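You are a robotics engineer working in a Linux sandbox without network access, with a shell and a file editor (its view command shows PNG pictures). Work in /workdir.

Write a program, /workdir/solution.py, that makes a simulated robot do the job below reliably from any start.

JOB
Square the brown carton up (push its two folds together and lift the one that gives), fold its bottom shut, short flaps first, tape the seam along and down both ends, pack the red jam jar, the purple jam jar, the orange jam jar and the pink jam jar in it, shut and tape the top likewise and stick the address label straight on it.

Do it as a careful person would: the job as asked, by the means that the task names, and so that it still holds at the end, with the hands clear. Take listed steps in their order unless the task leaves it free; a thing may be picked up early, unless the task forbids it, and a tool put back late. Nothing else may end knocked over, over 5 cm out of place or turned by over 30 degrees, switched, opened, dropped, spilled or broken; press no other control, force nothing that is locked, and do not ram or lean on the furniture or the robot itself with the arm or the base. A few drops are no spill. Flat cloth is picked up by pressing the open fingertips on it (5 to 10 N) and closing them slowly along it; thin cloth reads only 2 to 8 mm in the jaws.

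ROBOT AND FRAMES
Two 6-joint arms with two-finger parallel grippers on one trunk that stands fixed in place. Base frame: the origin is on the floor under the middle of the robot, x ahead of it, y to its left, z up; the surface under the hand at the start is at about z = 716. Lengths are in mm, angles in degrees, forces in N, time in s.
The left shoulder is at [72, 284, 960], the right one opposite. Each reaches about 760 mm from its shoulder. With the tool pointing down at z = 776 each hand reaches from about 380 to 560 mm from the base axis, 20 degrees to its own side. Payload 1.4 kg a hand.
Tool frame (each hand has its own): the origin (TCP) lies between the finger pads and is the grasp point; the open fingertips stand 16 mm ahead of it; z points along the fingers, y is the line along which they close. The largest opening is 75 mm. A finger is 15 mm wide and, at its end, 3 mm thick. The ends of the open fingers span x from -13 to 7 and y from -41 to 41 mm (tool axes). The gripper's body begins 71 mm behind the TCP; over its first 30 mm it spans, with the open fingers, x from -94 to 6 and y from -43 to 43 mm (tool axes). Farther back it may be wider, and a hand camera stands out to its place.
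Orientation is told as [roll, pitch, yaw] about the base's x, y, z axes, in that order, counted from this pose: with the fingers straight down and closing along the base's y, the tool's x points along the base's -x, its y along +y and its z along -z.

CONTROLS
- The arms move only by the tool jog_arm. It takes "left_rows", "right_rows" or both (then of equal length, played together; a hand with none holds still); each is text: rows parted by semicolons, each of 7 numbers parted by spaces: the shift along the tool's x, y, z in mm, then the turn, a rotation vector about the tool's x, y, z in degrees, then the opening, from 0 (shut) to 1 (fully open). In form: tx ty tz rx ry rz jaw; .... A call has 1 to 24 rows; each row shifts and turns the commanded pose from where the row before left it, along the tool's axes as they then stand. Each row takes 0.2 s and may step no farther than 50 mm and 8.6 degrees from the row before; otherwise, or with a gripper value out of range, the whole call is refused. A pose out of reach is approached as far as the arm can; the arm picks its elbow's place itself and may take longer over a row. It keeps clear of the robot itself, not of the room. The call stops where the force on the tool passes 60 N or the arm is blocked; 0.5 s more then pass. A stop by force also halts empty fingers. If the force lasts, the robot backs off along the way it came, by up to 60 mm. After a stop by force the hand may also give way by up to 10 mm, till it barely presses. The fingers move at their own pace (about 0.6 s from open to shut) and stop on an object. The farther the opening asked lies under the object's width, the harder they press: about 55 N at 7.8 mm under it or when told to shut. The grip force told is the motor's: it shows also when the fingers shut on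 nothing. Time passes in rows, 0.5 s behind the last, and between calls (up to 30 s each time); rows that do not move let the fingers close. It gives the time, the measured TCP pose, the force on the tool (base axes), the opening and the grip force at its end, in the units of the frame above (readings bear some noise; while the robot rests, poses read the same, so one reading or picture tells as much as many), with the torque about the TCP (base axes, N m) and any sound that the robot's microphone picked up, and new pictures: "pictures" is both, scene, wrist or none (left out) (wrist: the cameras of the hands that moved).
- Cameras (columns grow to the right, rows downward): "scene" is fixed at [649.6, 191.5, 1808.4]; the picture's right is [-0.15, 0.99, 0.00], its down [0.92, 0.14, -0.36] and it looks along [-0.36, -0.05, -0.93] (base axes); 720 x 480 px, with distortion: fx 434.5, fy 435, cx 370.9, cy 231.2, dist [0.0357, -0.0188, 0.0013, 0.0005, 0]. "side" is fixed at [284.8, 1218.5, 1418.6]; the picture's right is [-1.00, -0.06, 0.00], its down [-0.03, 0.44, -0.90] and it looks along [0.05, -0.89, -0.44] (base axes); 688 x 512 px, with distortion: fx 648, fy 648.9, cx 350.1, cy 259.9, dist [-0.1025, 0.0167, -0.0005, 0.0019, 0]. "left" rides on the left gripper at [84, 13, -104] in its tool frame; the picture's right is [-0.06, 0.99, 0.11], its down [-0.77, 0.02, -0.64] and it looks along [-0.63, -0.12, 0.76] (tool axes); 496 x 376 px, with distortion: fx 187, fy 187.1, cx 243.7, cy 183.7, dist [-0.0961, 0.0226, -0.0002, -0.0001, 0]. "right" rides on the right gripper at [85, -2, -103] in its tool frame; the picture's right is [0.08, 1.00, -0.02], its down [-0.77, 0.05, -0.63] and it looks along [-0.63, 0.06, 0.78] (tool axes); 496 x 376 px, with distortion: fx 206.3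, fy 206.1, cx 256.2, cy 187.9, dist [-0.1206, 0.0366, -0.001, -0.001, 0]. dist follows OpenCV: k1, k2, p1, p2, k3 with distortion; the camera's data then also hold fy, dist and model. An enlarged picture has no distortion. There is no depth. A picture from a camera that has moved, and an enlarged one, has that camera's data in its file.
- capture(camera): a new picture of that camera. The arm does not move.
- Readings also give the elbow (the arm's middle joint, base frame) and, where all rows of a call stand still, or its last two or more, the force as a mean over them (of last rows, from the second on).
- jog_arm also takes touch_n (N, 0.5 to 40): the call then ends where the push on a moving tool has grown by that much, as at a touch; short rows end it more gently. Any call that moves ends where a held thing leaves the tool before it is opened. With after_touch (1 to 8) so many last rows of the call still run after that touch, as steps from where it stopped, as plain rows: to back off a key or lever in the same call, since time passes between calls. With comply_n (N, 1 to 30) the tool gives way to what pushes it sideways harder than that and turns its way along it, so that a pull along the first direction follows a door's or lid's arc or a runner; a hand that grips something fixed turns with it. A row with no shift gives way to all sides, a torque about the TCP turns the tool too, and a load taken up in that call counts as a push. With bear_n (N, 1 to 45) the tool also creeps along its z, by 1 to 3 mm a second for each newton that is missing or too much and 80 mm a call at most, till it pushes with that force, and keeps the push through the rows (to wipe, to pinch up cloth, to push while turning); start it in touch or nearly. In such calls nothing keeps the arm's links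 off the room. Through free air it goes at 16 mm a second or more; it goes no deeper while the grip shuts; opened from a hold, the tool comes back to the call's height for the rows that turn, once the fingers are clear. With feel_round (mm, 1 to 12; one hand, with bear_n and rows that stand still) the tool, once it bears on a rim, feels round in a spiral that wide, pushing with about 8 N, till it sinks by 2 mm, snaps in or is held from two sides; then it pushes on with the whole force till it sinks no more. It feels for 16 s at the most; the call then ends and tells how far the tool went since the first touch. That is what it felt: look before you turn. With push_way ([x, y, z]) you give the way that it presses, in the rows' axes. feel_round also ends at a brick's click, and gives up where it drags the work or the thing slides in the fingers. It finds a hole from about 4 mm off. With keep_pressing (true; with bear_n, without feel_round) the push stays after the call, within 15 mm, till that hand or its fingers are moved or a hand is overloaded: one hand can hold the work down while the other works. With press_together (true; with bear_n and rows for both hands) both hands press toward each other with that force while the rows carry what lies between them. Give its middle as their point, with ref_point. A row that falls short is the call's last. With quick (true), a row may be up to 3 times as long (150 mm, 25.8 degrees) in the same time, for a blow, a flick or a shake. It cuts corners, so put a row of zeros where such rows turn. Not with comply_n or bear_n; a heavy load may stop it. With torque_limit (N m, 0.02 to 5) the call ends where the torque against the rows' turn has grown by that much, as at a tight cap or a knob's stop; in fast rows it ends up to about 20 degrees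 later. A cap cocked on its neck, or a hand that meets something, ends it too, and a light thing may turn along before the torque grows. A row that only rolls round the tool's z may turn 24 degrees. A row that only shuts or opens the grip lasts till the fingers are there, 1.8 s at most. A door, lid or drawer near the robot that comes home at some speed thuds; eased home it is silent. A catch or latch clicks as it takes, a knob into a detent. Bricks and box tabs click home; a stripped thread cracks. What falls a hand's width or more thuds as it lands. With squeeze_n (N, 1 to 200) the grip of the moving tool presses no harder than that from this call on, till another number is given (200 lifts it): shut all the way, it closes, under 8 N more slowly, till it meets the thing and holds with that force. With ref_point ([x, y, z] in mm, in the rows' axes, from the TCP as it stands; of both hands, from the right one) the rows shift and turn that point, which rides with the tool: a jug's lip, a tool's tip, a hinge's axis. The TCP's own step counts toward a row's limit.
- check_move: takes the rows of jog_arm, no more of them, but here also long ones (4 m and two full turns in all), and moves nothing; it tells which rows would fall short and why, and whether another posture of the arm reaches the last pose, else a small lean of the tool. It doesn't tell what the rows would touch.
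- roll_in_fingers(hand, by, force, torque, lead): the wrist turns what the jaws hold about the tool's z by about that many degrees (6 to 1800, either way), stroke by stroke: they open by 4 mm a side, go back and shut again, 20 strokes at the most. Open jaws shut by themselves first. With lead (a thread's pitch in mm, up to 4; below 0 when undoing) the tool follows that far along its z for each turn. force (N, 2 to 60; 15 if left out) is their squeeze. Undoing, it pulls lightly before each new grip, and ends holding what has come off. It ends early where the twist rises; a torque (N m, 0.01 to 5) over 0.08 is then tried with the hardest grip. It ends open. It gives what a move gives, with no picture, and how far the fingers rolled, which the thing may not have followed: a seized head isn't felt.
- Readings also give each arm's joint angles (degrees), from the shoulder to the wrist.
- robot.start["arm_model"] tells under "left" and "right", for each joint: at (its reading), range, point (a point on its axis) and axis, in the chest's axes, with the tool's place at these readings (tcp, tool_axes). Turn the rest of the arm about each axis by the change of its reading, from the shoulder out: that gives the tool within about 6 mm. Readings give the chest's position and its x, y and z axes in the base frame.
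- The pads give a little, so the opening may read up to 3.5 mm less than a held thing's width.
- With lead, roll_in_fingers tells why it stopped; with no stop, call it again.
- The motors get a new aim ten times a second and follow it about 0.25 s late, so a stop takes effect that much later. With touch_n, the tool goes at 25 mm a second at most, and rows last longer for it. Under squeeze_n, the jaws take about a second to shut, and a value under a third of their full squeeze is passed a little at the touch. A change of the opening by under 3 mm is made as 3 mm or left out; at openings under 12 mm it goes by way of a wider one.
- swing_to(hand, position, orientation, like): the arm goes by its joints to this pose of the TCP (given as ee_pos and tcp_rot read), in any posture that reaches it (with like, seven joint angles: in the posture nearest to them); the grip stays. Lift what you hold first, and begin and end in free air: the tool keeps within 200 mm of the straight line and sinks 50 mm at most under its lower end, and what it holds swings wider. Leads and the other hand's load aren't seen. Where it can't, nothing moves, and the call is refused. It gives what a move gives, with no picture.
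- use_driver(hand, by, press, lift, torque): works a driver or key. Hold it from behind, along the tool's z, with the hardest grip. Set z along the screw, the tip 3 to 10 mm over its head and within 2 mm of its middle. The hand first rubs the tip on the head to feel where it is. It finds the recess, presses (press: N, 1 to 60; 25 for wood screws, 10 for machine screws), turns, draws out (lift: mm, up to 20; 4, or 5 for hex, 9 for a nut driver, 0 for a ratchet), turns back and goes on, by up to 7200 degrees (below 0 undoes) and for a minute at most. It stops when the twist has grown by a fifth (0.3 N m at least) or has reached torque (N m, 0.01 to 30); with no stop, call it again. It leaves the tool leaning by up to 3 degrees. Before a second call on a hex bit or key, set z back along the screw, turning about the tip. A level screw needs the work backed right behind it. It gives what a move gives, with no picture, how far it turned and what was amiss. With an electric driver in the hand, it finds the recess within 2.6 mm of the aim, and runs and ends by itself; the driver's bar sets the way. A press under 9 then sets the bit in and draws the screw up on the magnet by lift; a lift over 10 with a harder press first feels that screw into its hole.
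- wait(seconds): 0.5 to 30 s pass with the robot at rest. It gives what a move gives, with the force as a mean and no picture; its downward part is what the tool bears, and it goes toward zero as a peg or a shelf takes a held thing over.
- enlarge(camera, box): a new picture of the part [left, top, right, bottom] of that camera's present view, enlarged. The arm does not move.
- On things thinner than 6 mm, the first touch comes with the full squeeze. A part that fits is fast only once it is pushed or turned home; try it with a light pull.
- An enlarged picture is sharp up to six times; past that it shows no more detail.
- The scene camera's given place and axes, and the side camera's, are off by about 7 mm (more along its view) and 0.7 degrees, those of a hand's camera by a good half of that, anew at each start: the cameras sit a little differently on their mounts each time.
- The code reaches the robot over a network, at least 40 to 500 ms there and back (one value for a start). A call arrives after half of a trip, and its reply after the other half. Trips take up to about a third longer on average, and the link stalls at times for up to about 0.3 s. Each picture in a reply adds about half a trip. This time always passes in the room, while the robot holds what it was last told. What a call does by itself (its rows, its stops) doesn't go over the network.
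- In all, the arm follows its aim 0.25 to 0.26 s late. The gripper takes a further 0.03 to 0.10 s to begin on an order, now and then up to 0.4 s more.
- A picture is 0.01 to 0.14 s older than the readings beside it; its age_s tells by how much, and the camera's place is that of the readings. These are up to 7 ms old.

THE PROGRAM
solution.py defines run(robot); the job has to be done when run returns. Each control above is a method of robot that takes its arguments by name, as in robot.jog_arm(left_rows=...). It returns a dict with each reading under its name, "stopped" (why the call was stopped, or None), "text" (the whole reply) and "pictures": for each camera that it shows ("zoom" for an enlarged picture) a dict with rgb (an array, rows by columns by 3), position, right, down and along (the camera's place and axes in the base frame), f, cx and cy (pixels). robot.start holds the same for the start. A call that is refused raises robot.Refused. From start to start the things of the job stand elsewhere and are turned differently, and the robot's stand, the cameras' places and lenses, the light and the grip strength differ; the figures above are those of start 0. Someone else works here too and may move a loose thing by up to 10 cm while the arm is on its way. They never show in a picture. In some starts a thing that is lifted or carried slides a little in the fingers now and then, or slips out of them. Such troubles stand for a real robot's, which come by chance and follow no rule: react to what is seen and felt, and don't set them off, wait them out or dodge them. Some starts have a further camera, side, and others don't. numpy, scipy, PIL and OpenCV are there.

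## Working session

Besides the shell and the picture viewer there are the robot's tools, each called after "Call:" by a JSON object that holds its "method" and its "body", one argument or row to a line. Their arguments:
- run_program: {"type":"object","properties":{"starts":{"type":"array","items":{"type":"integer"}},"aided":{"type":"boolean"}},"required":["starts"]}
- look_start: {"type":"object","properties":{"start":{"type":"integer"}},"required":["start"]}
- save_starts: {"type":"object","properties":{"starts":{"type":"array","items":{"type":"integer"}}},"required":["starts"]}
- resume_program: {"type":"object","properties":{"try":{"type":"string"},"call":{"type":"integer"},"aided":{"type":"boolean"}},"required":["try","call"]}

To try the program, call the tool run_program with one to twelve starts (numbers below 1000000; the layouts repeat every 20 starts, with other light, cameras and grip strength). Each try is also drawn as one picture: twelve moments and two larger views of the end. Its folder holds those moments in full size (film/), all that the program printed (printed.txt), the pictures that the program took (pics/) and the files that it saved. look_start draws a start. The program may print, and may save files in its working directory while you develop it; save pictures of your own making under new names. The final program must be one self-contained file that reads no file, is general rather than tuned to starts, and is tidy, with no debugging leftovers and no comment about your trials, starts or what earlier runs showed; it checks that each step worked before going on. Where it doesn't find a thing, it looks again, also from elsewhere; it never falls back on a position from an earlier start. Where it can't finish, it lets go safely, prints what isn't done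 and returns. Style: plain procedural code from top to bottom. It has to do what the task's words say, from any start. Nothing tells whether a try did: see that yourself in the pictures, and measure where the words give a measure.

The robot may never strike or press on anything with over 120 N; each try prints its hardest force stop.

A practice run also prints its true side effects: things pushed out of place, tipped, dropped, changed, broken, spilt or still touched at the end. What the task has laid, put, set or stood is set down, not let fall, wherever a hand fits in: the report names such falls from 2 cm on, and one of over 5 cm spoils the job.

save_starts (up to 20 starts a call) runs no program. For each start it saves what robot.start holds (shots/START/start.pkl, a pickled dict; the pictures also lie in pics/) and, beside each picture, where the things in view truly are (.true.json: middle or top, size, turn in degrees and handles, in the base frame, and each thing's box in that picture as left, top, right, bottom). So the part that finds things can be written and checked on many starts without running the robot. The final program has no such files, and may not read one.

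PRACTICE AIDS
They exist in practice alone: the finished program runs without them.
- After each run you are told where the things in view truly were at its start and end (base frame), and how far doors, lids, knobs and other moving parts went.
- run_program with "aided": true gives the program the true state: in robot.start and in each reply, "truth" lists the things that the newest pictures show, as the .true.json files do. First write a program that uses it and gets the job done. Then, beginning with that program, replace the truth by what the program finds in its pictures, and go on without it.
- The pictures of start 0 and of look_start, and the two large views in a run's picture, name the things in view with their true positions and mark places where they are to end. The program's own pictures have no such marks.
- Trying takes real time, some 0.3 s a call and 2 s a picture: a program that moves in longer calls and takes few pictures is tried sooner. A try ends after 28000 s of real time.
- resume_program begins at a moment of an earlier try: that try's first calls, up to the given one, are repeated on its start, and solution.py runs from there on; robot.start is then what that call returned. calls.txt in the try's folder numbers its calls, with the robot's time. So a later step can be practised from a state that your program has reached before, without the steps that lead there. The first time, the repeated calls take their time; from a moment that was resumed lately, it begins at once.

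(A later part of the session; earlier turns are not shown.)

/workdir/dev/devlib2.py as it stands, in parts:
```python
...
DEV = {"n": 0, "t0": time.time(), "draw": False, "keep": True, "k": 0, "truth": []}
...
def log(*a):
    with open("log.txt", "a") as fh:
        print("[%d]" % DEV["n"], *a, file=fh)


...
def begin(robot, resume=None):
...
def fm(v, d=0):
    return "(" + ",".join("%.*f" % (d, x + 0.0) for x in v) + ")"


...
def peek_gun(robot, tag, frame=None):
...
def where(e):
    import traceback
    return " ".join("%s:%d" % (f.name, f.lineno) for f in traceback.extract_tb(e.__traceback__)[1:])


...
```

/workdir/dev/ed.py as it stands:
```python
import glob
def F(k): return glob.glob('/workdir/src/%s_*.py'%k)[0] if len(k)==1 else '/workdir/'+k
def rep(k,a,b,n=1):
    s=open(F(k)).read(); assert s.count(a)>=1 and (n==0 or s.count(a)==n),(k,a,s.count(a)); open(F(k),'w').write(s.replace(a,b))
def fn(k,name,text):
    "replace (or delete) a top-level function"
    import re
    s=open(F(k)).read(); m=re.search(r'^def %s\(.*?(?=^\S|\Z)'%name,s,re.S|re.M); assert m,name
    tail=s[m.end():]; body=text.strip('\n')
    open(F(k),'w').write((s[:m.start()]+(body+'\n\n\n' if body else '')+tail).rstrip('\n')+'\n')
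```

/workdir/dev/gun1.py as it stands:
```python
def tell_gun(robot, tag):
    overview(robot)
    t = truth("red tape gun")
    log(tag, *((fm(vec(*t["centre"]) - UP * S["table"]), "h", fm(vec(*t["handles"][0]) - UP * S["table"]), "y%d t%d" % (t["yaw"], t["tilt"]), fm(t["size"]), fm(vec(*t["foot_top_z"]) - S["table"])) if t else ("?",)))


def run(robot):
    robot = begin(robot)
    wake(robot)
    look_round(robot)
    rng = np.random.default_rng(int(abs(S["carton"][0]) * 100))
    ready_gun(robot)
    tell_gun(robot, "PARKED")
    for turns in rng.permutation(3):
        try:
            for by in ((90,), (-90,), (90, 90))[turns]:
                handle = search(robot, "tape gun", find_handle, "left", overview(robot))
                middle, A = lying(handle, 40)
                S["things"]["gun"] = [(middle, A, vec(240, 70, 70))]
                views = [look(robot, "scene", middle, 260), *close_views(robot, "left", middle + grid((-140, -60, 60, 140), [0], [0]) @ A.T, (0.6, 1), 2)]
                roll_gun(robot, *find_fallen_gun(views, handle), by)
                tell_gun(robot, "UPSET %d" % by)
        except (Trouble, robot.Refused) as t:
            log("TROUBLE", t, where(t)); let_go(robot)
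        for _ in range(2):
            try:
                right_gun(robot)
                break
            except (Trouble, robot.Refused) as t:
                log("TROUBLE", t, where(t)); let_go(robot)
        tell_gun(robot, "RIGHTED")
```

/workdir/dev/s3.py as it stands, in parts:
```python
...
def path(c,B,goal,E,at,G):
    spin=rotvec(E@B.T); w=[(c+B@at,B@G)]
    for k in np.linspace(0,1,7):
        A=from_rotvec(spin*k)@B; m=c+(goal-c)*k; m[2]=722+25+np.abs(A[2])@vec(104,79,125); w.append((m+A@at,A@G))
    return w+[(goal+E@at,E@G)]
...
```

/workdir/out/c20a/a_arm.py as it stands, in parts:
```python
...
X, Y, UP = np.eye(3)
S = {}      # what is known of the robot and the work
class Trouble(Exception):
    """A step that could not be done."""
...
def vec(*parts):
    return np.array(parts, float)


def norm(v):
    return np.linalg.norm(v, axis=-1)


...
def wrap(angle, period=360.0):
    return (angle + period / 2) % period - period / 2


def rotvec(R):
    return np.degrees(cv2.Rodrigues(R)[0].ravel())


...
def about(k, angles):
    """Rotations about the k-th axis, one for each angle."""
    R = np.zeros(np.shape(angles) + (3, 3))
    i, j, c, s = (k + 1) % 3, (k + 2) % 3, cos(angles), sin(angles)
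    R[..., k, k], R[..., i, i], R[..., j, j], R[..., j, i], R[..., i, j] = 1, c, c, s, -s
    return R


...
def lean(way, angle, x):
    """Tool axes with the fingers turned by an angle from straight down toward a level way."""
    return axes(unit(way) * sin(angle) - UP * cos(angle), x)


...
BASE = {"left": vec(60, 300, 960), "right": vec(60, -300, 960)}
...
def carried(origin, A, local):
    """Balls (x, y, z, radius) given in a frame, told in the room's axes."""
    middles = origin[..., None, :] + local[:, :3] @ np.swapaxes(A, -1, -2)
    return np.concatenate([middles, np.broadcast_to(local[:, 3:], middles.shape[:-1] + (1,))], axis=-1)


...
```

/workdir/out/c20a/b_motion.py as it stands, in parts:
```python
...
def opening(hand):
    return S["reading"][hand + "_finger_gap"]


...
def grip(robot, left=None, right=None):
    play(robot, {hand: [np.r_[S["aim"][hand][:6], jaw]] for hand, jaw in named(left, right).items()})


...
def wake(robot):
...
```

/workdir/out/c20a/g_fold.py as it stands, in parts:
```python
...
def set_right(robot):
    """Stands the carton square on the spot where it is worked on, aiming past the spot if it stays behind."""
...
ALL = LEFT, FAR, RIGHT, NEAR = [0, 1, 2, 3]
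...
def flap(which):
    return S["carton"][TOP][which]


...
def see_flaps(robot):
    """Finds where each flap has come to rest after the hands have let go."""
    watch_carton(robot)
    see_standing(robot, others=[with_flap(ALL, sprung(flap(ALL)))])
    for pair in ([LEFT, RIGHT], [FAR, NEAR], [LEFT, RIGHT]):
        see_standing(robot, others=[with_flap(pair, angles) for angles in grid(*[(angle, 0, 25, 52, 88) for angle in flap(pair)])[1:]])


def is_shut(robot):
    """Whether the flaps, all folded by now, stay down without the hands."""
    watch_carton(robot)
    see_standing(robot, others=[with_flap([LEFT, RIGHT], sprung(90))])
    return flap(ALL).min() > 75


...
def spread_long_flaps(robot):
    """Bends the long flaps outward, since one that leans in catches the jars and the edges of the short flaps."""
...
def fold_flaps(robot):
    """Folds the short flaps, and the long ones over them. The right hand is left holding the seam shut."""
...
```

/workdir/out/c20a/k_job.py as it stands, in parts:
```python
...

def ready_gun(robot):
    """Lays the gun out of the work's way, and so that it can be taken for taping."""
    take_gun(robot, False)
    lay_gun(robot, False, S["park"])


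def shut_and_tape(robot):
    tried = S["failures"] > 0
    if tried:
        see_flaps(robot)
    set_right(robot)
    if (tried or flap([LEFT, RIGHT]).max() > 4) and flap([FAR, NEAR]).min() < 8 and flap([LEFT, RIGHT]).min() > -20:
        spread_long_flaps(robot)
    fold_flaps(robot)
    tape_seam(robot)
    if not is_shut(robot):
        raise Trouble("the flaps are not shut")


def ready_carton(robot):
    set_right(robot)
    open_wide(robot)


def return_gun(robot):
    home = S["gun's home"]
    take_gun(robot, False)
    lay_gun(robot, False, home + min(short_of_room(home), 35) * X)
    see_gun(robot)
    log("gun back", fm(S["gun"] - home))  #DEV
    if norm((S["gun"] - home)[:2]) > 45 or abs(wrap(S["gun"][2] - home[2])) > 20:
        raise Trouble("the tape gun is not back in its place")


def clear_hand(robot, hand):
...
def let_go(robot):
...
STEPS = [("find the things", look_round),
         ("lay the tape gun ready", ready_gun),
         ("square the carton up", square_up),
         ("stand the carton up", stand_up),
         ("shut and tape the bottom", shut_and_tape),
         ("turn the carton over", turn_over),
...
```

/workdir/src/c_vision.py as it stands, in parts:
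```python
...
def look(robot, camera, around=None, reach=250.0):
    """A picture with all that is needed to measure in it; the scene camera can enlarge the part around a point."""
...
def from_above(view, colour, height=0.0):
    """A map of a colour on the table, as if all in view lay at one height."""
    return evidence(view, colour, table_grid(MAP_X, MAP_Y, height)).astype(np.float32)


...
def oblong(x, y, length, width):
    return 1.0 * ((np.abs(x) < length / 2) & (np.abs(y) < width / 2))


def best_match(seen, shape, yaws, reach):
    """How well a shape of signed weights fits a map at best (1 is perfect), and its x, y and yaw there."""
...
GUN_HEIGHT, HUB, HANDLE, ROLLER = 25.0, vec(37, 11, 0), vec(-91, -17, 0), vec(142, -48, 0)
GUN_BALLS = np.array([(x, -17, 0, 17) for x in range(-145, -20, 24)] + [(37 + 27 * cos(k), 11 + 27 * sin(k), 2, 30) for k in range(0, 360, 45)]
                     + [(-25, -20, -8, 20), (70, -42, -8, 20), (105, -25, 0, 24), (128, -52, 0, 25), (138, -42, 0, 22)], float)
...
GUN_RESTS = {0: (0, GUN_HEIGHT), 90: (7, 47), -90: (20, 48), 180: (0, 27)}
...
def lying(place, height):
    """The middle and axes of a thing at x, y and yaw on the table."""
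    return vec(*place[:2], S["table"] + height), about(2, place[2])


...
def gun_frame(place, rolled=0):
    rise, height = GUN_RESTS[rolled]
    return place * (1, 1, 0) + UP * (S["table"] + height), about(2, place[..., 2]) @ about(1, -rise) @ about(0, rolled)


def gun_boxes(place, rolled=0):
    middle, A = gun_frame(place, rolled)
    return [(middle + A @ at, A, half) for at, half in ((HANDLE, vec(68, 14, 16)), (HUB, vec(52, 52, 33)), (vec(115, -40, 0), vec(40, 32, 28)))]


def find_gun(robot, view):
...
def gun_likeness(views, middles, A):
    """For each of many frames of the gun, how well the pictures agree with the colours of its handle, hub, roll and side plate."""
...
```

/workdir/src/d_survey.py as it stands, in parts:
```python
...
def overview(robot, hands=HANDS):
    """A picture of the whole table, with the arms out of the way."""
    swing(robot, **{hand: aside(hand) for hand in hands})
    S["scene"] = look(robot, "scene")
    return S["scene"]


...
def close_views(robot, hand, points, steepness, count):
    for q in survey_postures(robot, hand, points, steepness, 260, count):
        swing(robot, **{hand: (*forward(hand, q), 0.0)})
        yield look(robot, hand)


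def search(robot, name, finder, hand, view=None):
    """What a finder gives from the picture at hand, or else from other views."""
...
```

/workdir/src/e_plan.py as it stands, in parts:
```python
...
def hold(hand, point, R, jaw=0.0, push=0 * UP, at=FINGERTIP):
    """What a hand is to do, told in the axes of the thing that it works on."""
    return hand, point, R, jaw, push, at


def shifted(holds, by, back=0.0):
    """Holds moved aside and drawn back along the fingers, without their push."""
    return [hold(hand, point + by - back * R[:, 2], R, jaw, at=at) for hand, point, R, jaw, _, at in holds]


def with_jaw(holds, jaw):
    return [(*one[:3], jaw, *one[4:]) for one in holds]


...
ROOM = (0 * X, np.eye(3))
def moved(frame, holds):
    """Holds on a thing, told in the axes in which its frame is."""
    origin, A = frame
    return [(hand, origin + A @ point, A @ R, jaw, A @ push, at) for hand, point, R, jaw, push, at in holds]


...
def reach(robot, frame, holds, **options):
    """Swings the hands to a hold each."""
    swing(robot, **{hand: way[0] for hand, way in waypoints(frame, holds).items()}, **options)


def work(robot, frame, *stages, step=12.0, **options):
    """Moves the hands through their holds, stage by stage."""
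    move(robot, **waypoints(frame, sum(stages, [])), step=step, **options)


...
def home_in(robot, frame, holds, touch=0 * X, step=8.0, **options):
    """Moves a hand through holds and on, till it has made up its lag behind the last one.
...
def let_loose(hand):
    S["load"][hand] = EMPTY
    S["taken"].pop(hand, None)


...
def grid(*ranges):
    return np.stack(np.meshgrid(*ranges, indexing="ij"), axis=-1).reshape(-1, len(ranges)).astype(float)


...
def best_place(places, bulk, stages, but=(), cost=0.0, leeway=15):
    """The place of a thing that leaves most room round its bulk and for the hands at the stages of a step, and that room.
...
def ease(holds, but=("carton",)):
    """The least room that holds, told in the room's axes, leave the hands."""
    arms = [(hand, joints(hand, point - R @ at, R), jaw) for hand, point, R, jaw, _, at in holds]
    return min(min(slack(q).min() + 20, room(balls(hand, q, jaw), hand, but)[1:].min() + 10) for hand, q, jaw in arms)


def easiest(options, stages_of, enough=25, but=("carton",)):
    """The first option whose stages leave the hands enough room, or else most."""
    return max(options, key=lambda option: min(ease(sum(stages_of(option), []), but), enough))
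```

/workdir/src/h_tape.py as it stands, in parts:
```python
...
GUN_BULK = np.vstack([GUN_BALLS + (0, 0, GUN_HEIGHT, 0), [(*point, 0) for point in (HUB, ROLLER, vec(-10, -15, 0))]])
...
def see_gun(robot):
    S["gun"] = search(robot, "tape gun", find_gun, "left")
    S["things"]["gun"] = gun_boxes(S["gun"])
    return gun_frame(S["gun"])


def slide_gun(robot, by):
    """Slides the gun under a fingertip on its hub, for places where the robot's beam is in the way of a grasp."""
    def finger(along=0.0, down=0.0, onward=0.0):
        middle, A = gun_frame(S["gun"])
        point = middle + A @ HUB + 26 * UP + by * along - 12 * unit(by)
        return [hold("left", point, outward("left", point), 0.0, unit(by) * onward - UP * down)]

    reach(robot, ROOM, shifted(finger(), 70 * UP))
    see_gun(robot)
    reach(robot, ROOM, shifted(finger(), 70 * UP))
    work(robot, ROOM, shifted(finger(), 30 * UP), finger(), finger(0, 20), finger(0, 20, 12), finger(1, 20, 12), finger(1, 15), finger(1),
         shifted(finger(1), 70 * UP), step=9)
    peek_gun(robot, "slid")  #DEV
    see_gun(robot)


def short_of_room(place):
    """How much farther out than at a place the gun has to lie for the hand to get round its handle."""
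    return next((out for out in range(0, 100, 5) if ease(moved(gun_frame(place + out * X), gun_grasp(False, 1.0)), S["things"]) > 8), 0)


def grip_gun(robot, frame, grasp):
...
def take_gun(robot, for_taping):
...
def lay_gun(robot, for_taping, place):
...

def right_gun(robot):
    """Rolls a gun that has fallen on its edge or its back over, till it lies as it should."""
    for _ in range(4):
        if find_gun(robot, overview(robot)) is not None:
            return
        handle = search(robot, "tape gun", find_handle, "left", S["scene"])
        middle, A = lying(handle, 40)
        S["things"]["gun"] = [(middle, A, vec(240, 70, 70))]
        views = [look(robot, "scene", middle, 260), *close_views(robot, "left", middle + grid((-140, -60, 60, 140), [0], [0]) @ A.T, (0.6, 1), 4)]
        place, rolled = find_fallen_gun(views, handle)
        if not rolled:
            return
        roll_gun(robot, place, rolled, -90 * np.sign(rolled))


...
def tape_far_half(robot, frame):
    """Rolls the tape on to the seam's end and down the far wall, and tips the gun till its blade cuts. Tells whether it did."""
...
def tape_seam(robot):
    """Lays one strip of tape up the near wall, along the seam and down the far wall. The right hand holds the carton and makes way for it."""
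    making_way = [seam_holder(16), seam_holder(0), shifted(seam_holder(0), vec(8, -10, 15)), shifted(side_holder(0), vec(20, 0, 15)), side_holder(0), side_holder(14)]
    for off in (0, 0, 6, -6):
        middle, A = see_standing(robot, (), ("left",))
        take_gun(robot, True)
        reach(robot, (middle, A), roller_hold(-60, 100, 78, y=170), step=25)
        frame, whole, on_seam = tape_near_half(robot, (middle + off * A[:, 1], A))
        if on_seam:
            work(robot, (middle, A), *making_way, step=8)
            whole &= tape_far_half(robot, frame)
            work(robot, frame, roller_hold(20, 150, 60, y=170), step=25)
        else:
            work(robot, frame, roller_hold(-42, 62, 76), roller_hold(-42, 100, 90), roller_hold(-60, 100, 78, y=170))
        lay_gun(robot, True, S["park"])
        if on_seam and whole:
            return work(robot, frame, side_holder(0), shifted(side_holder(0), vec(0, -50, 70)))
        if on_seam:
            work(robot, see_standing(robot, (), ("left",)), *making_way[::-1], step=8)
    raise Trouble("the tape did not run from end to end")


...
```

```bash
cd /workdir && python3 - <<'E'
import sys; sys.path.insert(0,'dev')
from ed import *
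fn('k','ready_gun','''
def ready_gun(robot):
    """Lays the gun out of the work's way, and so that it can be taken for taping."""
    if S["failures"]:
        right_gun(robot)
        if gun_lies_at(robot, S["park"]):
            return
    middle, A = gun_frame(S["gun"])
    nose_inward = A[:, 0] @ (middle - BASE["left"]) < 0
    take_gun(robot, nose_inward)
    lay_gun(robot, nose_inward, S["park"])
''')
fn('k','shut_and_tape','''
def shut_and_tape(robot):
    tried = S["failures"] > 0
    S["taped"] = tried and S["taped"]
    if tried:
        see_flaps(robot)
        ready_gun(robot)
    if not S["taped"]:
        set_right(robot)
        if (tried or flap([LEFT, RIGHT]).max() > 4) and flap([FAR, NEAR]).min() < 8 and flap([LEFT, RIGHT]).min() > -20:
            spread_long_flaps(robot)
        fold_flaps(robot)
        tape_seam(robot)
    S["taped"] = is_shut(robot)
    if not S["taped"]:
        raise Trouble("the flaps are not shut")
''')
fn('k','return_gun','''
def return_gun(robot):
    home = S["gun's home"]
    if S["failures"]:
        ready_gun(robot)
    take_gun(robot, False)
    lay_gun(robot, False, home + min(short_of_room(home), 35) * X)
    if not gun_lies_at(robot, home):
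        raise Trouble("the tape gun is not back in its place")
''')
rep('h','''def slide_gun(robot, by):''','''def gun_lies_at(robot, place):
    see_gun(robot)
    log("gun off", fm(S["gun"] - place))  #DEV
    return norm((S["gun"] - place)[:2]) < 45 and abs(wrap(S["gun"][2] - place[2])) < 20


def slide_gun(robot, by):''')
rep('h','''            whole &= tape_far_half(robot, frame)
''','''            S["taped"] = tape_far_half(robot, frame) and on_wall
''')
rep('h','frame, whole, on_seam = tape_near_half','frame, on_wall, on_seam = tape_near_half')
rep('h','        if on_seam and whole:\n','        if S["taped"]:\n')
fn('k','run','''
def attempt(robot, name, step):
    """Tries a step a few times, letting go after each failure. Tells whether it was done."""
    for failures in range(5):
        S["failures"] = failures
        try:
            step(robot)
            return True
        except (Trouble, robot.Refused) as trouble:
            print("Could not %s: %s." % (name, trouble))
            log("TROUBLE", trouble, where(trouble))  #DEV
            let_go(robot)
    return False


def run(robot):
    robot = begin(robot)  #DEV
    wake(robot)
    undone, stuck = [], False
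    for name, step in STEPS:
        log("=====", STEPS.index((name, step)), name, round(time.time() - DEV["t0"]))  #DEV
        if stuck or not attempt(robot, name, step):
            undone.append(name)
            stuck |= step is not return_gun
    print("Not done: %s." % ", ".join(undone) if undone else "The carton is packed, taped and labelled.")
    log("===== NOT DONE" if undone else "===== ALL DONE", round(time.time() - DEV["t0"]))  #DEV
''')
E
./mk dev/gun1.py; cat dev/d2.py | head -30; cat dev/l
```

```text
def part2(robot):
    S["spot"], m = work_spot()
    log("spot", fm(S["spot"]), round(m))
    stand_up(robot)
    set_right(robot)


def part3(robot):
    S["things"]["zone"] = [(*lying(S["spot"] - (0, 0, 6), 100), vec(125, 100, 100))]
    S["park"], m = gun_park()
    S["things"].pop("zone")
    take_gun(robot, False)
    lay_gun(robot, False, S["park"])


def part4(robot):
    fold_short_flaps(robot)
    fold_long_flaps(robot)


def part5(robot):
    take_gun(robot, True)
    tape_seam(robot)
    lay_gun(robot, True, S["park"])


def inspect(robot):
    middle, A = carton_frame()
#!/bin/bash
# usage: l run from starts...
r=$1; f=$2; shift; shift
for s in "$@"; do echo "== $s"; awk -v f=$f '{n=substr($1,2)+0} n>=f' /workdir/runs/${r}_start$s/log.txt | grep -v -E "sight|calib|lid |renew" | cut -c1-230 | sed 's/ t-\?0 r-\?0//g; s/-0\([,) ]\)/0\1/g; s/nan/_/g; s/ t90 r-\?0//'; done
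```

Call:
{"method": "run_program", "body": {
  "starts": [0,3,5,7],
  "aided": true
}}

```text
start 0: the program ran to its end; ended at 465 s after 237 calls; force stops 0; side effects: none; picture: runs/111_start0/film.png
truly, at the start (base frame, mm): brown carton middle [369.0, 43.0, 718.0], turned -121.0 degrees; jam jar middle [200.0, -473.0, 756.0], turned 165.0 degrees; brown carton inside top [333.0, 65.0, 794.0], turned -121.0 degrees; jam jar middle [276.0, -470.0, 756.0], turned 31.0 degrees; jam jar middle [204.0, -359.0, 756.0], turned -46.0 degrees; jam jar middle [297.0, -369.0, 756.0], turned 140.0 degrees; address label middle [305.0, 418.0, 791.0], turned -88.0 degrees; brown carton back bottom flap middle [218.0, -41.0, 727.0], turned to 0.0 degrees (shut 90.0, open 0.0); brown carton back wall middle [292.0, -85.0, 727.0], turned to 178.0 degrees (shut 90.0, open 0.0); brown carton right bottom flap middle [208.0, -64.0, 720.0], turned to -0.0 degrees (shut 90.0, open 0.0); brown carton right wall middle [279.0, -107.0, 720.0], turned to 2.0 degrees (shut 90.0, open 0.0); brown carton front bottom flap middle [295.0, 88.0, 718.0], turned to 0.0 degrees (shut 90.0, open 0.0); brown carton left bottom flap middle [311.0, 107.0, 724.0], turned to 0.0 degrees (shut 90.0, open 0.0); brown carton left wall middle [382.0, 65.0, 724.0], turned to 2.0 degrees (shut 90.0, open 0.0); brown carton back top flap middle [366.0, -130.0, 727.0], turned to 0.0 degrees (shut 90.0, open 0.0); brown carton right top flap middle [350.0, -149.0, 720.0], turned to -0.0 degrees (shut 90.0, open 0.0)
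truly, at the end (base frame, mm): brown carton middle [369.0, 43.0, 718.0], turned -121.0 degrees; jam jar middle [200.0, -473.0, 756.0], turned 165.0 degrees; brown carton inside top [333.0, 65.0, 794.0], turned -121.0 degrees; jam jar middle [276.0, -470.0, 756.0], turned 31.0 degrees; jam jar middle [204.0, -359.0, 756.0], turned -46.0 degrees; jam jar middle [297.0, -369.0, 756.0], turned 140.0 degrees; address label middle [305.0, 418.0, 791.0], turned -88.0 degrees; hand towel middle [186.0, -833.0, 877.0], its own corners [[44.0, -1067.0, 877.0], [342.0, -1050.0, 877.0], [322.0, -608.0, 877.0], [24.0, -625.0, 877.0]], 100% lying open; soap bar drawer middle [213.0, -768.0, 771.0], slid to 0.0 (shut 0.0, open 270.0); jar tray middle [259.0, -417.0, 721.0], turned 173.0 degrees; label feeder middle [331.0, 419.0, 753.0], turned -88.0 degrees
truly, parts that move: brown carton back bottom flap turns from 90 (shut) to 0 (open) degrees: 0 at the start, 0 to 0 on the way, 0 at the end; brown carton back wall turns from 90 (shut) to 0 (open) degrees: 178 at the start, 178 to 178 on the way, 178 at the end; brown carton right bottom flap turns from 90 (shut) to 0 (open) degrees: -0 at the start, -0 to -0 on the way, -0 at the end; brown carton right wall turns from 90 (shut) to 0 (open) degrees: 2 at the start, 2 to 2 on the way, 2 at the end; brown carton front bottom flap turns from 90 (shut) to 0 (open) degrees: 0 at the start, 0 to 0 on the way, 0 at the end; brown carton left bottom flap turns from 90 (shut) to 0 (open) degrees: 0 at the start, 0 to 0 on the way, 0 at the end; brown carton left wall turns from 90 (shut) to 0 (open) degrees: 2 at the start, 2 to 2 on the way, 2 at the end; brown carton back top flap turns from 90 (shut) to 0 (open) degrees: 0 at the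 start, 0 to 0 on the way, 0 at the end

start 3: the program ran to its end; ended at 489 s after 287 calls; force stops 0; side effects: jam gun on the floor; picture: runs/111_start3/film.png
truly, at the start (base frame, mm): jam jar middle [354.0, -365.0, 765.0], turned 19.0 degrees; brown carton inside top [303.0, 29.0, 805.0], turned -114.0 degrees; jam jar middle [258.0, -346.0, 765.0], turned 100.0 degrees; jam jar middle [233.0, -450.0, 765.0], turned -85.0 degrees; jam jar middle [310.0, -451.0, 765.0], turned -69.0 degrees; address label middle [369.0, 367.0, 802.0], turned -103.0 degrees; brown carton left bottom flap middle [276.0, 69.0, 735.0], turned to 0.0 degrees (shut 90.0, open 0.0); brown carton front bottom flap middle [263.0, 47.0, 728.0], turned to 0.0 degrees (shut 90.0, open 0.0); brown carton left wall middle [352.0, 36.0, 735.0], turned to 2.0 degrees (shut 90.0, open 0.0); brown carton back bottom flap middle [203.0, -90.0, 737.0], turned to 0.0 degrees (shut 90.0, open 0.0); brown carton back wall middle [282.0, -125.0, 737.0], turned to 178.0 degrees (shut 90.0, open 0.0); brown carton right bottom flap middle [196.0, -115.0, 731.0], turned to -0.0 degrees (shut 90.0, open 0.0); brown carton right wall middle [272.0, -148.0, 731.0], turned to 2.0 degrees (shut 90.0, open 0.0); brown carton left top flap middle [427.0, 3.0, 735.0], turned to 0.0 degrees (shut 90.0, open 0.0); brown carton front top flap middle [421.0, -22.0, 728.0], turned to 0.0 degrees (shut 90.0, open 0.0); brown carton back top flap middle [361.0, -159.0, 737.0], turned to 0.0 degrees (shut 90.0, open 0.0)
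truly, at the end (base frame, mm): jam jar middle [354.0, -365.0, 765.0], turned 19.0 degrees; brown carton inside top [303.0, 29.0, 805.0], turned -114.0 degrees; jam jar middle [258.0, -346.0, 765.0], turned 100.0 degrees; jam jar middle [233.0, -450.0, 765.0], turned -85.0 degrees; jam jar middle [310.0, -451.0, 765.0], turned -69.0 degrees; address label middle [369.0, 367.0, 802.0], turned -103.0 degrees; hand towel middle [149.0, -846.0, 887.0], its own corners [[-4.0, -1072.0, 887.0], [295.0, -1070.0, 887.0], [296.0, -628.0, 887.0], [-3.0, -630.0, 887.0]], 100% lying open; soap bar drawer middle [180.0, -783.0, 782.0], slid to 0.0 (shut 0.0, open 270.0); jar tray middle [278.0, -410.0, 733.0], turned -106.0 degrees
truly, parts that move: brown carton left bottom flap turns from 90 (shut) to 0 (open) degrees: 0 at the start, 0 to 0 on the way, 0 at the end; brown carton front bottom flap turns from 90 (shut) to 0 (open) degrees: 0 at the start, 0 to 0 on the way, 0 at the end; brown carton left wall turns from 90 (shut) to 0 (open) degrees: 2 at the start, 2 to 2 on the way, 2 at the end; brown carton back bottom flap turns from 90 (shut) to 0 (open) degrees: 0 at the start, 0 to 0 on the way, 0 at the end; brown carton back wall turns from 90 (shut) to 0 (open) degrees: 178 at the start, 178 to 178 on the way, 178 at the end; brown carton right bottom flap turns from 90 (shut) to 0 (open) degrees: -0 at the start, -0 to -0 on the way, -0 at the end; brown carton right wall turns from 90 (shut) to 0 (open) degrees: 2 at the start, 2 to 2 on the way, 2 at the end; brown carton left top flap turns from 90 (shut) to 0 (open) degrees: 0 at the start, 0 to 0 on the way, 0 at the end

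start 5: the program ran to its end; ended at 408 s after 245 calls; force stops 0; side effects: none; picture: runs/111_start5/film.png
truly, at the start (base frame, mm): jam jar middle [581.0, -218.0, 764.0], turned -60.0 degrees; brown carton inside top [417.0, 180.0, 802.0], turned -98.0 degrees; jam jar middle [536.0, -168.0, 764.0], turned -53.0 degrees; jam jar middle [513.0, -286.0, 764.0], turned 50.0 degrees; jam jar middle [462.0, -207.0, 764.0], turned 3.0 degrees; address label middle [463.0, 517.0, 799.0], turned -89.0 degrees; hand towel middle [322.0, -706.0, 884.0], its own corners [[182.0, -941.0, 885.0], [480.0, -922.0, 885.0], [457.0, -480.0, 885.0], [158.0, -499.0, 885.0]], 100% lying open; soap bar drawer middle [349.0, -641.0, 779.0], slid to 0.0 (shut 0.0, open 270.0); label feeder middle [489.0, 517.0, 761.0], turned -89.0 degrees; red tape gun middle [461.0, 365.0, 753.0], turned 1.0 degrees; brown carton left bottom flap middle [381.0, 211.0, 732.0], turned to 0.0 degrees (shut 90.0, open 0.0); brown carton front bottom flap middle [373.0, 186.0, 725.0], turned to 0.0 degrees (shut 90.0, open 0.0); moth block drawer middle [673.0, -635.0, 779.0], slid to 0.0 (shut 0.0, open 270.0); brown carton left wall middle [462.0, 199.0, 732.0], turned to 2.0 degrees (shut 90.0, open 0.0); jar tray middle [529.0, -214.0, 730.0], turned 117.0 degrees
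truly, at the end (base frame, mm): jam jar middle [581.0, -218.0, 764.0], turned -60.0 degrees; brown carton inside top [417.0, 180.0, 802.0], turned -98.0 degrees; jam jar middle [536.0, -168.0, 764.0], turned -53.0 degrees; jam jar middle [513.0, -286.0, 764.0], turned 50.0 degrees; jam jar middle [462.0, -207.0, 764.0], turned 3.0 degrees; address label middle [463.0, 517.0, 799.0], turned -89.0 degrees; hand towel middle [322.0, -706.0, 884.0], its own corners [[182.0, -941.0, 885.0], [480.0, -922.0, 885.0], [457.0, -480.0, 885.0], [158.0, -499.0, 885.0]], 100% lying open; soap bar drawer middle [349.0, -641.0, 779.0], slid to 0.0 (shut 0.0, open 270.0); red tape gun middle [334.0, 567.0, 753.0], turned -58.0 degrees
truly, parts that move: soap bar drawer slides from 0 (shut) to 270 (open) mm: 0 at the start, 0 to 0 on the way, 0 at the end; brown carton left bottom flap turns from 90 (shut) to 0 (open) degrees: 0 at the start, 0 to 0 on the way, 0 at the end; brown carton front bottom flap turns from 90 (shut) to 0 (open) degrees: 0 at the start, 0 to 0 on the way, 0 at the end; moth block drawer slides from 0 (shut) to 270 (open) mm: 0 at the start, 0 to 0 on the way, 0 at the end; brown carton left wall turns from 90 (shut) to 0 (open) degrees: 2 at the start, 2 to 2 on the way, 2 at the end; brown carton left top flap turns from 90 (shut) to 0 (open) degrees: 0 at the start, 0 to 0 on the way, 0 at the end; brown carton right bottom flap turns from 90 (shut) to 0 (open) degrees: -0 at the start, -0 to -0 on the way, -0 at the end; brown carton back wall turns from 90 (shut) to 0 (open) degrees: 178 at the start, 178 to 178 on the way, 178 at the end

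start 7: the program ran to its end; ended at 462 s after 249 calls; force stops 0; side effects: none; picture: runs/111_start7/film.png
truly, at the start (base frame, mm): brown carton middle [425.0, -54.0, 725.0], turned -115.0 degrees; jam jar middle [414.0, -411.0, 763.0], turned 178.0 degrees; brown carton inside top [387.0, -36.0, 802.0], turned -115.0 degrees; jam jar middle [430.0, -516.0, 763.0], turned -149.0 degrees; jam jar middle [326.0, -513.0, 763.0], turned 113.0 degrees; jam jar middle [331.0, -434.0, 763.0], turned -36.0 degrees; address label middle [481.0, 346.0, 799.0], turned -104.0 degrees; label feeder middle [506.0, 340.0, 761.0], turned -104.0 degrees; red tape gun middle [456.0, 195.0, 752.0], turned -5.0 degrees; hand towel middle [174.0, -869.0, 884.0], its own corners [[5.0, -1082.0, 884.0], [303.0, -1104.0, 884.0], [338.0, -663.0, 884.0], [40.0, -641.0, 884.0]], 100% lying open; soap bar drawer middle [210.0, -808.0, 779.0], slid to 0.0 (shut 0.0, open 270.0); jar tray middle [375.0, -462.0, 729.0], turned 176.0 degrees; brown carton left bottom flap middle [361.0, 4.0, 732.0], turned to 0.0 degrees (shut 90.0, open 0.0); brown carton front bottom flap middle [347.0, -17.0, 725.0], turned to 0.0 degrees (shut 90.0, open 0.0)
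truly, at the end (base frame, mm): jam jar middle [414.0, -411.0, 763.0], turned 178.0 degrees; brown carton inside top [387.0, -36.0, 802.0], turned -115.0 degrees; jam jar middle [430.0, -516.0, 763.0], turned -149.0 degrees; jam jar middle [326.0, -513.0, 763.0], turned 113.0 degrees; jam jar middle [331.0, -434.0, 763.0], turned -36.0 degrees; address label middle [482.0, 347.0, 799.0], turned -106.0 degrees; hand towel middle [174.0, -869.0, 884.0], its own corners [[5.0, -1082.0, 884.0], [303.0, -1104.0, 884.0], [338.0, -663.0, 884.0], [40.0, -641.0, 884.0]], 100% lying open; soap bar drawer middle [210.0, -808.0, 779.0], slid to 0.0 (shut 0.0, open 270.0); red tape gun middle [391.0, 459.0, 752.0], turned -82.0 degrees; jar tray middle [375.0, -462.0, 729.0], turned 176.0 degrees
truly, parts that move: soap bar drawer slides from 0 (shut) to 270 (open) mm: 0 at the start, 0 to 0 on the way, 0 at the end; brown carton left bottom flap turns from 90 (shut) to 0 (open) degrees: 0 at the start, 0 to 0 on the way, 0 at the end; brown carton front bottom flap turns from 90 (shut) to 0 (open) degrees: 0 at the start, 0 to 0 on the way, 0 at the end; brown carton right top flap turns from 90 (shut) to 0 (open) degrees: -0 at the start, -0 to -0 on the way, -0 at the end; brown carton back top flap turns from 90 (shut) to 0 (open) degrees: 0 at the start, 0 to 0 on the way, 0 at the end; brown carton right wall turns from 90 (shut) to 0 (open) degrees: 2 at the start, 2 to 2 on the way, 2 at the end; brown carton back wall turns from 90 (shut) to 0 (open) degrees: 178 at the start, 178 to 178 on the way, 178 at the end; brown carton right bottom flap turns from 90 (shut) to 0 (open) degrees: -0 at the start, -0 to -0 on the way, -0 at the end
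```

```bash
cd /workdir && cat > dev/gl <<'E'
#!/bin/bash
r=$1; shift
for s in "$@"; do echo "== $s"; sed -n '/PARKED/,$p' /workdir/runs/${r}_start$s/log.txt | grep -v -E "renew|lag|handle |\] gun |~lean" | sed 's/-0\([,) ]\)/0\1/g; s/ \[.*\]$//; s/fallen gun/F/; s/(30.,12.,5.) //; s/@ //; s/ gun / /' | cut -c1-130; done
E
chmod +x dev/gl; dev/gl 111 0 3
```

```text
== 0
[96] PARKED ?
[104] F (94,0,491,365,88) (54,-90,501,368,91) (39,90,508,379,91)
[104] roll (0,0,1) 33
[110] raised (490,364,845) y88 t0 in hand (-1,1,-3) g21.8
[110] goal (554,504,718) (0,0,-108)
[115] down (545,503,777) y-106 t70 g21.8
[118] rolled (595,500,748) y-99 t3 g52.9
[120] UPSET 90 ?
[126] RIGHTED ?
[134] F (68,0,599,496,259) (26,180,577,483,269) (26,-90,584,500,263)
[134] roll (24,-15,1) 30
[140] raised (589,498,848) y-97 t23 in hand (-1,-7,-2) g21.8
[140] goal (570,504,718) (0,0,-120)
[144] down (563,504,780) y-112 t70 g21.8
[147] rolled (609,492,748) y-106 t3 g52.9
[149] UPSET 90 ?
[158] F (71,0,611,490,254) (40,90,618,486,261) (34,-90,594,502,248)
[158] roll (24,-15,1) 30
[164] raised (599,491,856) y-105 t21 in hand (1,-9,4) g21.8
[164] goal (570,504,718) (0,0,-120)
[168] down (553,504,777) y-117 t69 g21.8
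[171] rolled (605,484,748) y-107 t3 g52.9
[173] UPSET 90 ?
[178] RIGHTED ?
[187] F (90,0,609,485,252) (42,90,609,478,260) (26,-90,593,483,253)
[187] roll (24,-15,1) 30
[193] raised (598,486,853) y-107 t23 in hand (3,-8,-1) g21.8
[193] goal (586,408,718) (0,0,84)
[198] down (578,410,782) y84 t72 g21.8
[201] rolled (567,344,765) y102 t90 g52.9
[203] UPSET -90 ?
[216] F (204,-90,569,343,101) (143,90,566,344,104) (93,0,564,347,94)
[216] roll (-12,0,1) 23
[222] raised (565,345,863) y101 t90 in hand (-1,7,9) g37.0
[222] goal (586,504,718) (0,0,-108)
[227] down (598,508,759) y-95 t17 g33.7
[230] rolled (585,519,749) y-94 t4 g52.9
[237] RIGHTED ?
== 3
[82] PARKED ?
[92] F (103,0,565,395,284) (44,90,575,399,292) (24,-90,542,369,278)
[92] roll (0,0,1) 26
[99] raised (559,395,857) y-76 t1 in hand (-3,-3,-1) g21.8
[99] goal (602,472,728) (0,0,-96)
[103] down (595,473,790) y-93 t70 g21.8
[106] rolled (642,480,759) y-87 t4 g52.8
[108] UPSET 90 ?
[116] F (92,0,647,477,272) (47,90,650,480,278) (34,-90,609,475,261)
[116] roll (24,-15,1) 28
[123] raised (637,479,857) y-87 t4 in hand (-4,-8,-4) g33.7
[123] goal (634,472,728) (0,0,-108)
[127] down (627,474,783) y-104 t43 g33.3
[130] rolled (627,470,759) y-95 t3 g52.5
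[132] UPSET 90 ?
[137] RIGHTED ?
[145] F (86,0,630,467,264) (46,90,632,469,269) (31,-90,602,462,258)
[145] roll (24,-15,1) 30
[152] raised (623,469,858) y-94 t4 in hand (-3,-7,-4) g33.3
[152] goal (538,152,728) (0,0,84)
[157] down (551,148,797) y66 t73 g21.8
[160] rolled (539,191,813) y76 t90 g52.8
[162] UPSET -90 ?
[180] F (-55,90,670,443,216) (-57,-90,822,547,37) (-58,-90,685,449,216)
[180] roll (24,-15,-1) -21
[187] TROUBLE the tape was missed right_gun:2039 roll_gun:2006 grip_gun:1960
[212] F (16,-90,428,626,152) (15,0,423,603,152) (8,180,608,498,331)
[212] roll (-12,-15,1) 24
[218] raised (564,539,798) y-28 t153 in hand (-196,16,21) g21.4
[218] goal (634,472,728) (0,0,-108)
[219]    >> stopped in row 7 (left hand): the held thing left the tool; the commanded pose is now the measured one
[219] TROUBLE stopped in row 7 (left hand): the held thing left the tool; the commanded pose is now the measured one right_gun:203
[227] RIGHTED ?
[235] F (71,180,630,534,346) (32,0,443,580,166) (29,-90,641,546,344)
[235] roll (0,30,-1) 17
[241] raised (624,537,860) y-15 t175 in hand (-7,0,7) g21.8
[241] goal (538,504,728) (0,0,-60)
[245] down (539,508,795) y-56 t107 g21.8
[247]    >> heard: thud, thud
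[248] rolled g52.8
[250] UPSET 90 ?
[264] TROUBLE the tape was not found right_gun:2032 search:1117
[281] TROUBLE the tape was not found right_gun:2032 search:1117
[287] RIGHTED ?
```

```bash
cd /workdir && dev/gl 111 5 7 | grep -v "goal\|UPSET\|RIGHT\|PARK" | cut -c1-75; grep -h "handle " runs/111_start*/log.txt | awk '{printf "%s ",$NF}'; grep "handle " runs/111_start3/log.txt | tr '\n' ' '
```

```text
== 5
[91] F (105,0,299,590,316) (54,-90,288,563,311) (45,90,294,561,310)
[91] roll (0,0,1) 33
[98] raised (299,586,856) y-43 t1 in hand (1,0,1) g21.9
[102] down (291,550,789) y-70 t70 g21.9
[105] rolled (336,575,753) y-66 t0 g52.8
[121] F (92,0,337,576,293) (42,90,329,562,293) (39,-90,334,573,298)
[121] roll (0,0,1) 33
[127] raised (337,575,858) y-67 t0 in hand (-4,2,2) g21.9
[132] down (399,370,790) y155 t72 g21.9
[135] rolled (423,349,773) y167 t90 g52.8
[150] F (125,-90,422,350,168) (112,90,422,347,169) (66,0,417,352,159)
[150] roll (0,-15,1) 21
[155]    >> stopped in row 7 (left hand): the held thing left the tool; the
[155] TROUBLE stopped in row 7 (left hand): the held thing left the tool; t
[172] F (125,-90,438,343,170) (114,90,435,341,172) (67,0,427,331,167)
[172] roll (0,-15,1) 21
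[178] raised (434,342,875) y170 t90 in hand (2,2,2) g33.9
[183] down (291,634,764) y-72 t18 g33.9
[186] rolled (282,619,753) y-71 t0 g52.8
[200] F (125,0,281,618,288) (54,90,268,609,289) (53,-90,273,609,292)
[200] roll (0,0,1) 33
[206] raised (281,618,856) y-71 t1 in hand (-4,2,1) g21.9
[210] down (288,556,790) y-70 t70 g21.9
[213] rolled (334,573,753) y-64 t0 g52.8
[225] F (83,0,332,575,296) (39,90,324,555,296) (30,-90,321,566,296)
[225] roll (0,0,1) 33
[231] raised (333,571,855) y-64 t1 in hand (0,1,0) g21.9
[235] down (291,553,790) y-70 t70 g21.9
[238] rolled (334,567,753) y-58 t0 g52.8
== 7
[89] F (90,0,324,318,268) (45,-90,309,316,268) (41,90,309,312,268)
[89] roll (0,0,1) 33
[97] raised (318,314,858) y-92 t1 in hand (1,-2,0) g21.8
[101] down (337,469,789) y-94 t70 g21.8
[104] rolled (388,462,752) y-85 t0 g52.7
[121] F (101,0,391,463,276) (51,90,403,463,284) (43,-90,371,451,271)
[121] roll (0,0,1) 33
[127] raised (387,461,855) y-84 t1 in hand (-1,-3,-1) g21.8
[132] down (600,75,790) y108 t72 g21.8
[135] rolled (565,104,808) y115 t90 g52.7
[152] F (-19,90,573,245,237) (-23,-90,576,243,238) (-29,0,622,240,249)
[152] roll (12,0,1) 1
[155] TROUBLE the hand is held back right_gun:2039 roll_gun:2004 home_in:12
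[172] F (53,-90,601,286,276) (46,90,597,277,272) (3,0,559,489,98)
[172] roll (0,30,1) -7
[181] raised (602,275,828) y-76 t86 in hand (-6,49,-13) g33.7
[185] down (343,493,766) y-45 t17 g33.7
[188] rolled (337,493,752) y-50 t0 g52.7
[202] F (108,0,342,493,312) (36,-90,321,473,304) (35,0,203,610,127)
[202] roll (0,0,1) 33
[210] raised (333,490,856) y-48 t1 in hand (-4,-5,-1) g21.8
[214] down (338,473,790) y-94 t70 g21.8
[217] rolled (383,472,752) y-84 t0 g52.7
[228] F (96,0,386,475,275) (51,90,389,469,281) (41,-90,367,463,272)
[228] roll (0,0,1) 33
[234] raised (381,472,855) y-85 t1 in hand (1,-3,-3) g21.8
[239] down (339,468,789) y-94 t70 g21.8
[242] rolled (391,459,752) y-82 t0 g52.7
0.91 0.70 0.76 0.80 0.75 0.87 0.59 0.63 0.39 0.39 0.64 0.48 0.48 0.42 0.49 0.59 0.79 0.26 0.26 0.29 0.25 0.19 0.25 0.19 0.18 0.24 0.25 0.28 0.26 0.19 0.25 0.19 0.18 0.74 0.88 0.65 0.67 0.69 0.87 0.85 0.60 0.64 0.66 0.64 0.58 [84] handle (524,476,105) 0.87 [110] handle (620,560,90) 0.59 [139] handle (616,548,80) 0.63 [164] handle (612,404,160) 0.39 [166] handle (612,404,160) 0.39 [168] handle (760,484,45) 0.64 [193] handle (524,572,120) 0.48 [195] handle (524,572,120) 0.48 [197] handle (512,556,175) 0.42 [198] handle (524,572,120) 0.49 [201] handle (520,564,160) 0.59 [229] handle (540,572,165) 0.79 [252] handle (208,604,145) 0.26 [255] handle (208,604,145) 0.26 [257] handle (312,-448,115) 0.29 [258] handle (208,604,145) 0.25 [260] handle (488,-28,150) 0.19 [261] handle (208,604,145) 0.25 [263] handle (680,292,5) 0.19 [264] handle (688,-668,30) 0.18 [270] handle (208,604,145) 0.24 [272] handle (208,604,145) 0.25 [274] handle (316,-456,110) 0.28 [275] handle (208,604,145) 0.26 [277] handle (504,-36,150) 0.19 [278] handle (208,604,145) 0.25 [280] handle (672,292,5) 0.19 [281] handle (280,508,60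) 0.18 
```

```bash
cd /workdir && python3 - <<'E'
import sys; sys.path.insert(0,'dev')
from ed import *
fn('c','find_handle','')
fn('c','find_fallen_gun','')
fn('h','roll_gun','''
def find_fallen_gun(robot, view):
    """The gun's place and how it is rolled, from pictures taken round what looks like its handle; or None."""
    seen = from_above(view, red, 35) * (S["on table"] > -60)
    score, handle = best_match(seen, lambda x, y: 3 * oblong(x, y, 120, 24) - oblong(x, y, 120, 56), np.arange(0, 180, 5), 72)
    log("handle", fm(handle), "%.2f" % score)  #DEV
    if score < 0.42:
        return None
    (middle, A), found = lying(handle, 40), []
    S["things"]["gun"] = [(middle, A, vec(240, 70, 70))]
    views = [look(robot, "scene", middle, 260), *close_views(robot, "left", middle + np.outer((-140, -60, 60, 140), A[:, 0]), (0.6, 1), 5)]
    for rolled, turned in itertools.product(GUN_RESTS, (0, 180)):
        places = handle + grid(range(-20, 21, 5), range(-20, 21, 5), turned + np.arange(-9, 10, 3))
        places -= gun_frame(places, rolled)[1] @ HANDLE * (1, 1, 0)
        likeness = gun_likeness(views, *gun_frame(places, rolled))
        found.append((likeness.max(), rolled, *places[np.argsort(likeness)[-4:]].mean(axis=0)))
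    log("fallen gun", *map(fm, sorted(found)[::-1][:2]))  #DEV
    likeness, rolled, *place = max(found)
    return (vec(*place), rolled) if likeness > 40 else None


def roll_gun(robot, place, rolled, by):
    """Takes the gun from above by its handle, and rolls it through most of a quarter turn on a free spot.
    It settles between the open fingers while they turn back up round the handle."""
    def grasp(sway, slant, side):
        R = about(0, sway - rolled) @ lean(X, slant, side * X)
        return [hold("left", HANDLE + 28 * X - 2 * R[:, 2], R, at=0 * X)]

    def from_the_top(frame, holds):
        return [shifted(with_jaw(moved(frame, holds), 0.85), rise * UP) for rise in (110, 55, 0)]

    frame = middle, A = gun_frame(place, rolled)
    S["things"]["gun"] = gun_boxes(place, rolled)[1:] + [(middle - 27 * A[:, 2], A, vec(40, 29, 1))]
    sway, *option = easiest(grid((0, 12, -12, 24, -24), (0, 15, -15, 30), (1, -1)), lambda option: from_the_top(frame, grasp(*option)), 10, ())
    high, low, around = from_the_top(frame, grasp(sway, *option))
    log("roll", sway, fm(option), round(ease(high + low + around, ())))  #DEV
    reach(robot, ROOM, high)
    home_in(robot, ROOM, low)
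    work(robot, ROOM, around, step=8)
    grip_gun(robot, frame, grasp(sway, *option))
    work(robot, ROOM, with_jaw(high, 0.0))
    peek_gun(robot, "raised")  #DEV
    A = about(1, -5) @ about(0, rolled + 0.85 * by)
    spheres = carried(0 * X, A, GUN_BALLS)
    tilted = vec(0, by / 9, (spheres[:, 3] - spheres[:, 2]).max() - 8), A
    down, way_out = moved(tilted, grasp(0, *option)), from_the_top((tilted[0] * UP, A), grasp(-0.85 * by, *option))[::-1]
    places = grid(np.arange(250, 640, 16), np.arange(-40, 640, 16), np.arange(-180, 180, 12))
    bulk = np.vstack([GUN_BULK + (0, side, 0, 0) for side in (25, -25)])
    goal = lying(best_place(places, bulk, [down, *way_out], cost=norm((places - S["park"])[:, :2]) / 40, leeway=0)[0], 0)
    log("goal", fm(goal[0]), fm(rotvec(goal[1])))  #DEV
    reach(robot, goal, shifted(down, 60 * UP), step=22)
    work(robot, goal, down, step=8)
    let_loose("left")
    work(robot, goal, down)
    peek_gun(robot, "down")  #DEV
    grip(robot, (opening("left") + 20) / 75)
    work(robot, goal, *way_out)
    peek_gun(robot, "rolled")  #DEV
''')
fn('h','right_gun','''
def right_gun(robot):
    """Rolls a gun that has fallen on its edge or its back over, till it lies as it should."""
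    for _ in range(4):
        if find_gun(robot, overview(robot)) is not None:
            return
        place, rolled = search(robot, "tape gun", find_fallen_gun, "left", S["scene"])
        if not rolled:
            return
        roll_gun(robot, place, rolled, -90 * np.sign(rolled))
''')
s=open('dev/gun1.py').read()
a=s.index('                handle = search'); b=s.index('                tell_gun(robot, "UPSET')
s=s[:a]+'                roll_gun(robot, *search(robot, "tape gun", find_fallen_gun, "left", overview(robot)), by)\n'+s[b:]
s=s.replace('for turns in rng.permutation(3)','for turns in (0, 1, 2)').replace('((90,), (-90,), (90, 90))','((-90, -90), (90,), (-90,))').replace('''    overview(robot)
    t = truth''','''    DEV["truth"] = look(robot, "scene", lying(find_gun(robot, overview(robot)) if 0 else vec(450, 430, 0), 0)[0], 200)["truth"] if overview(robot) else 0
    t = truth''')
open('dev/gun1.py','w').write(s)
E
./mk dev/gun1.py
```

```text
(no output)
```

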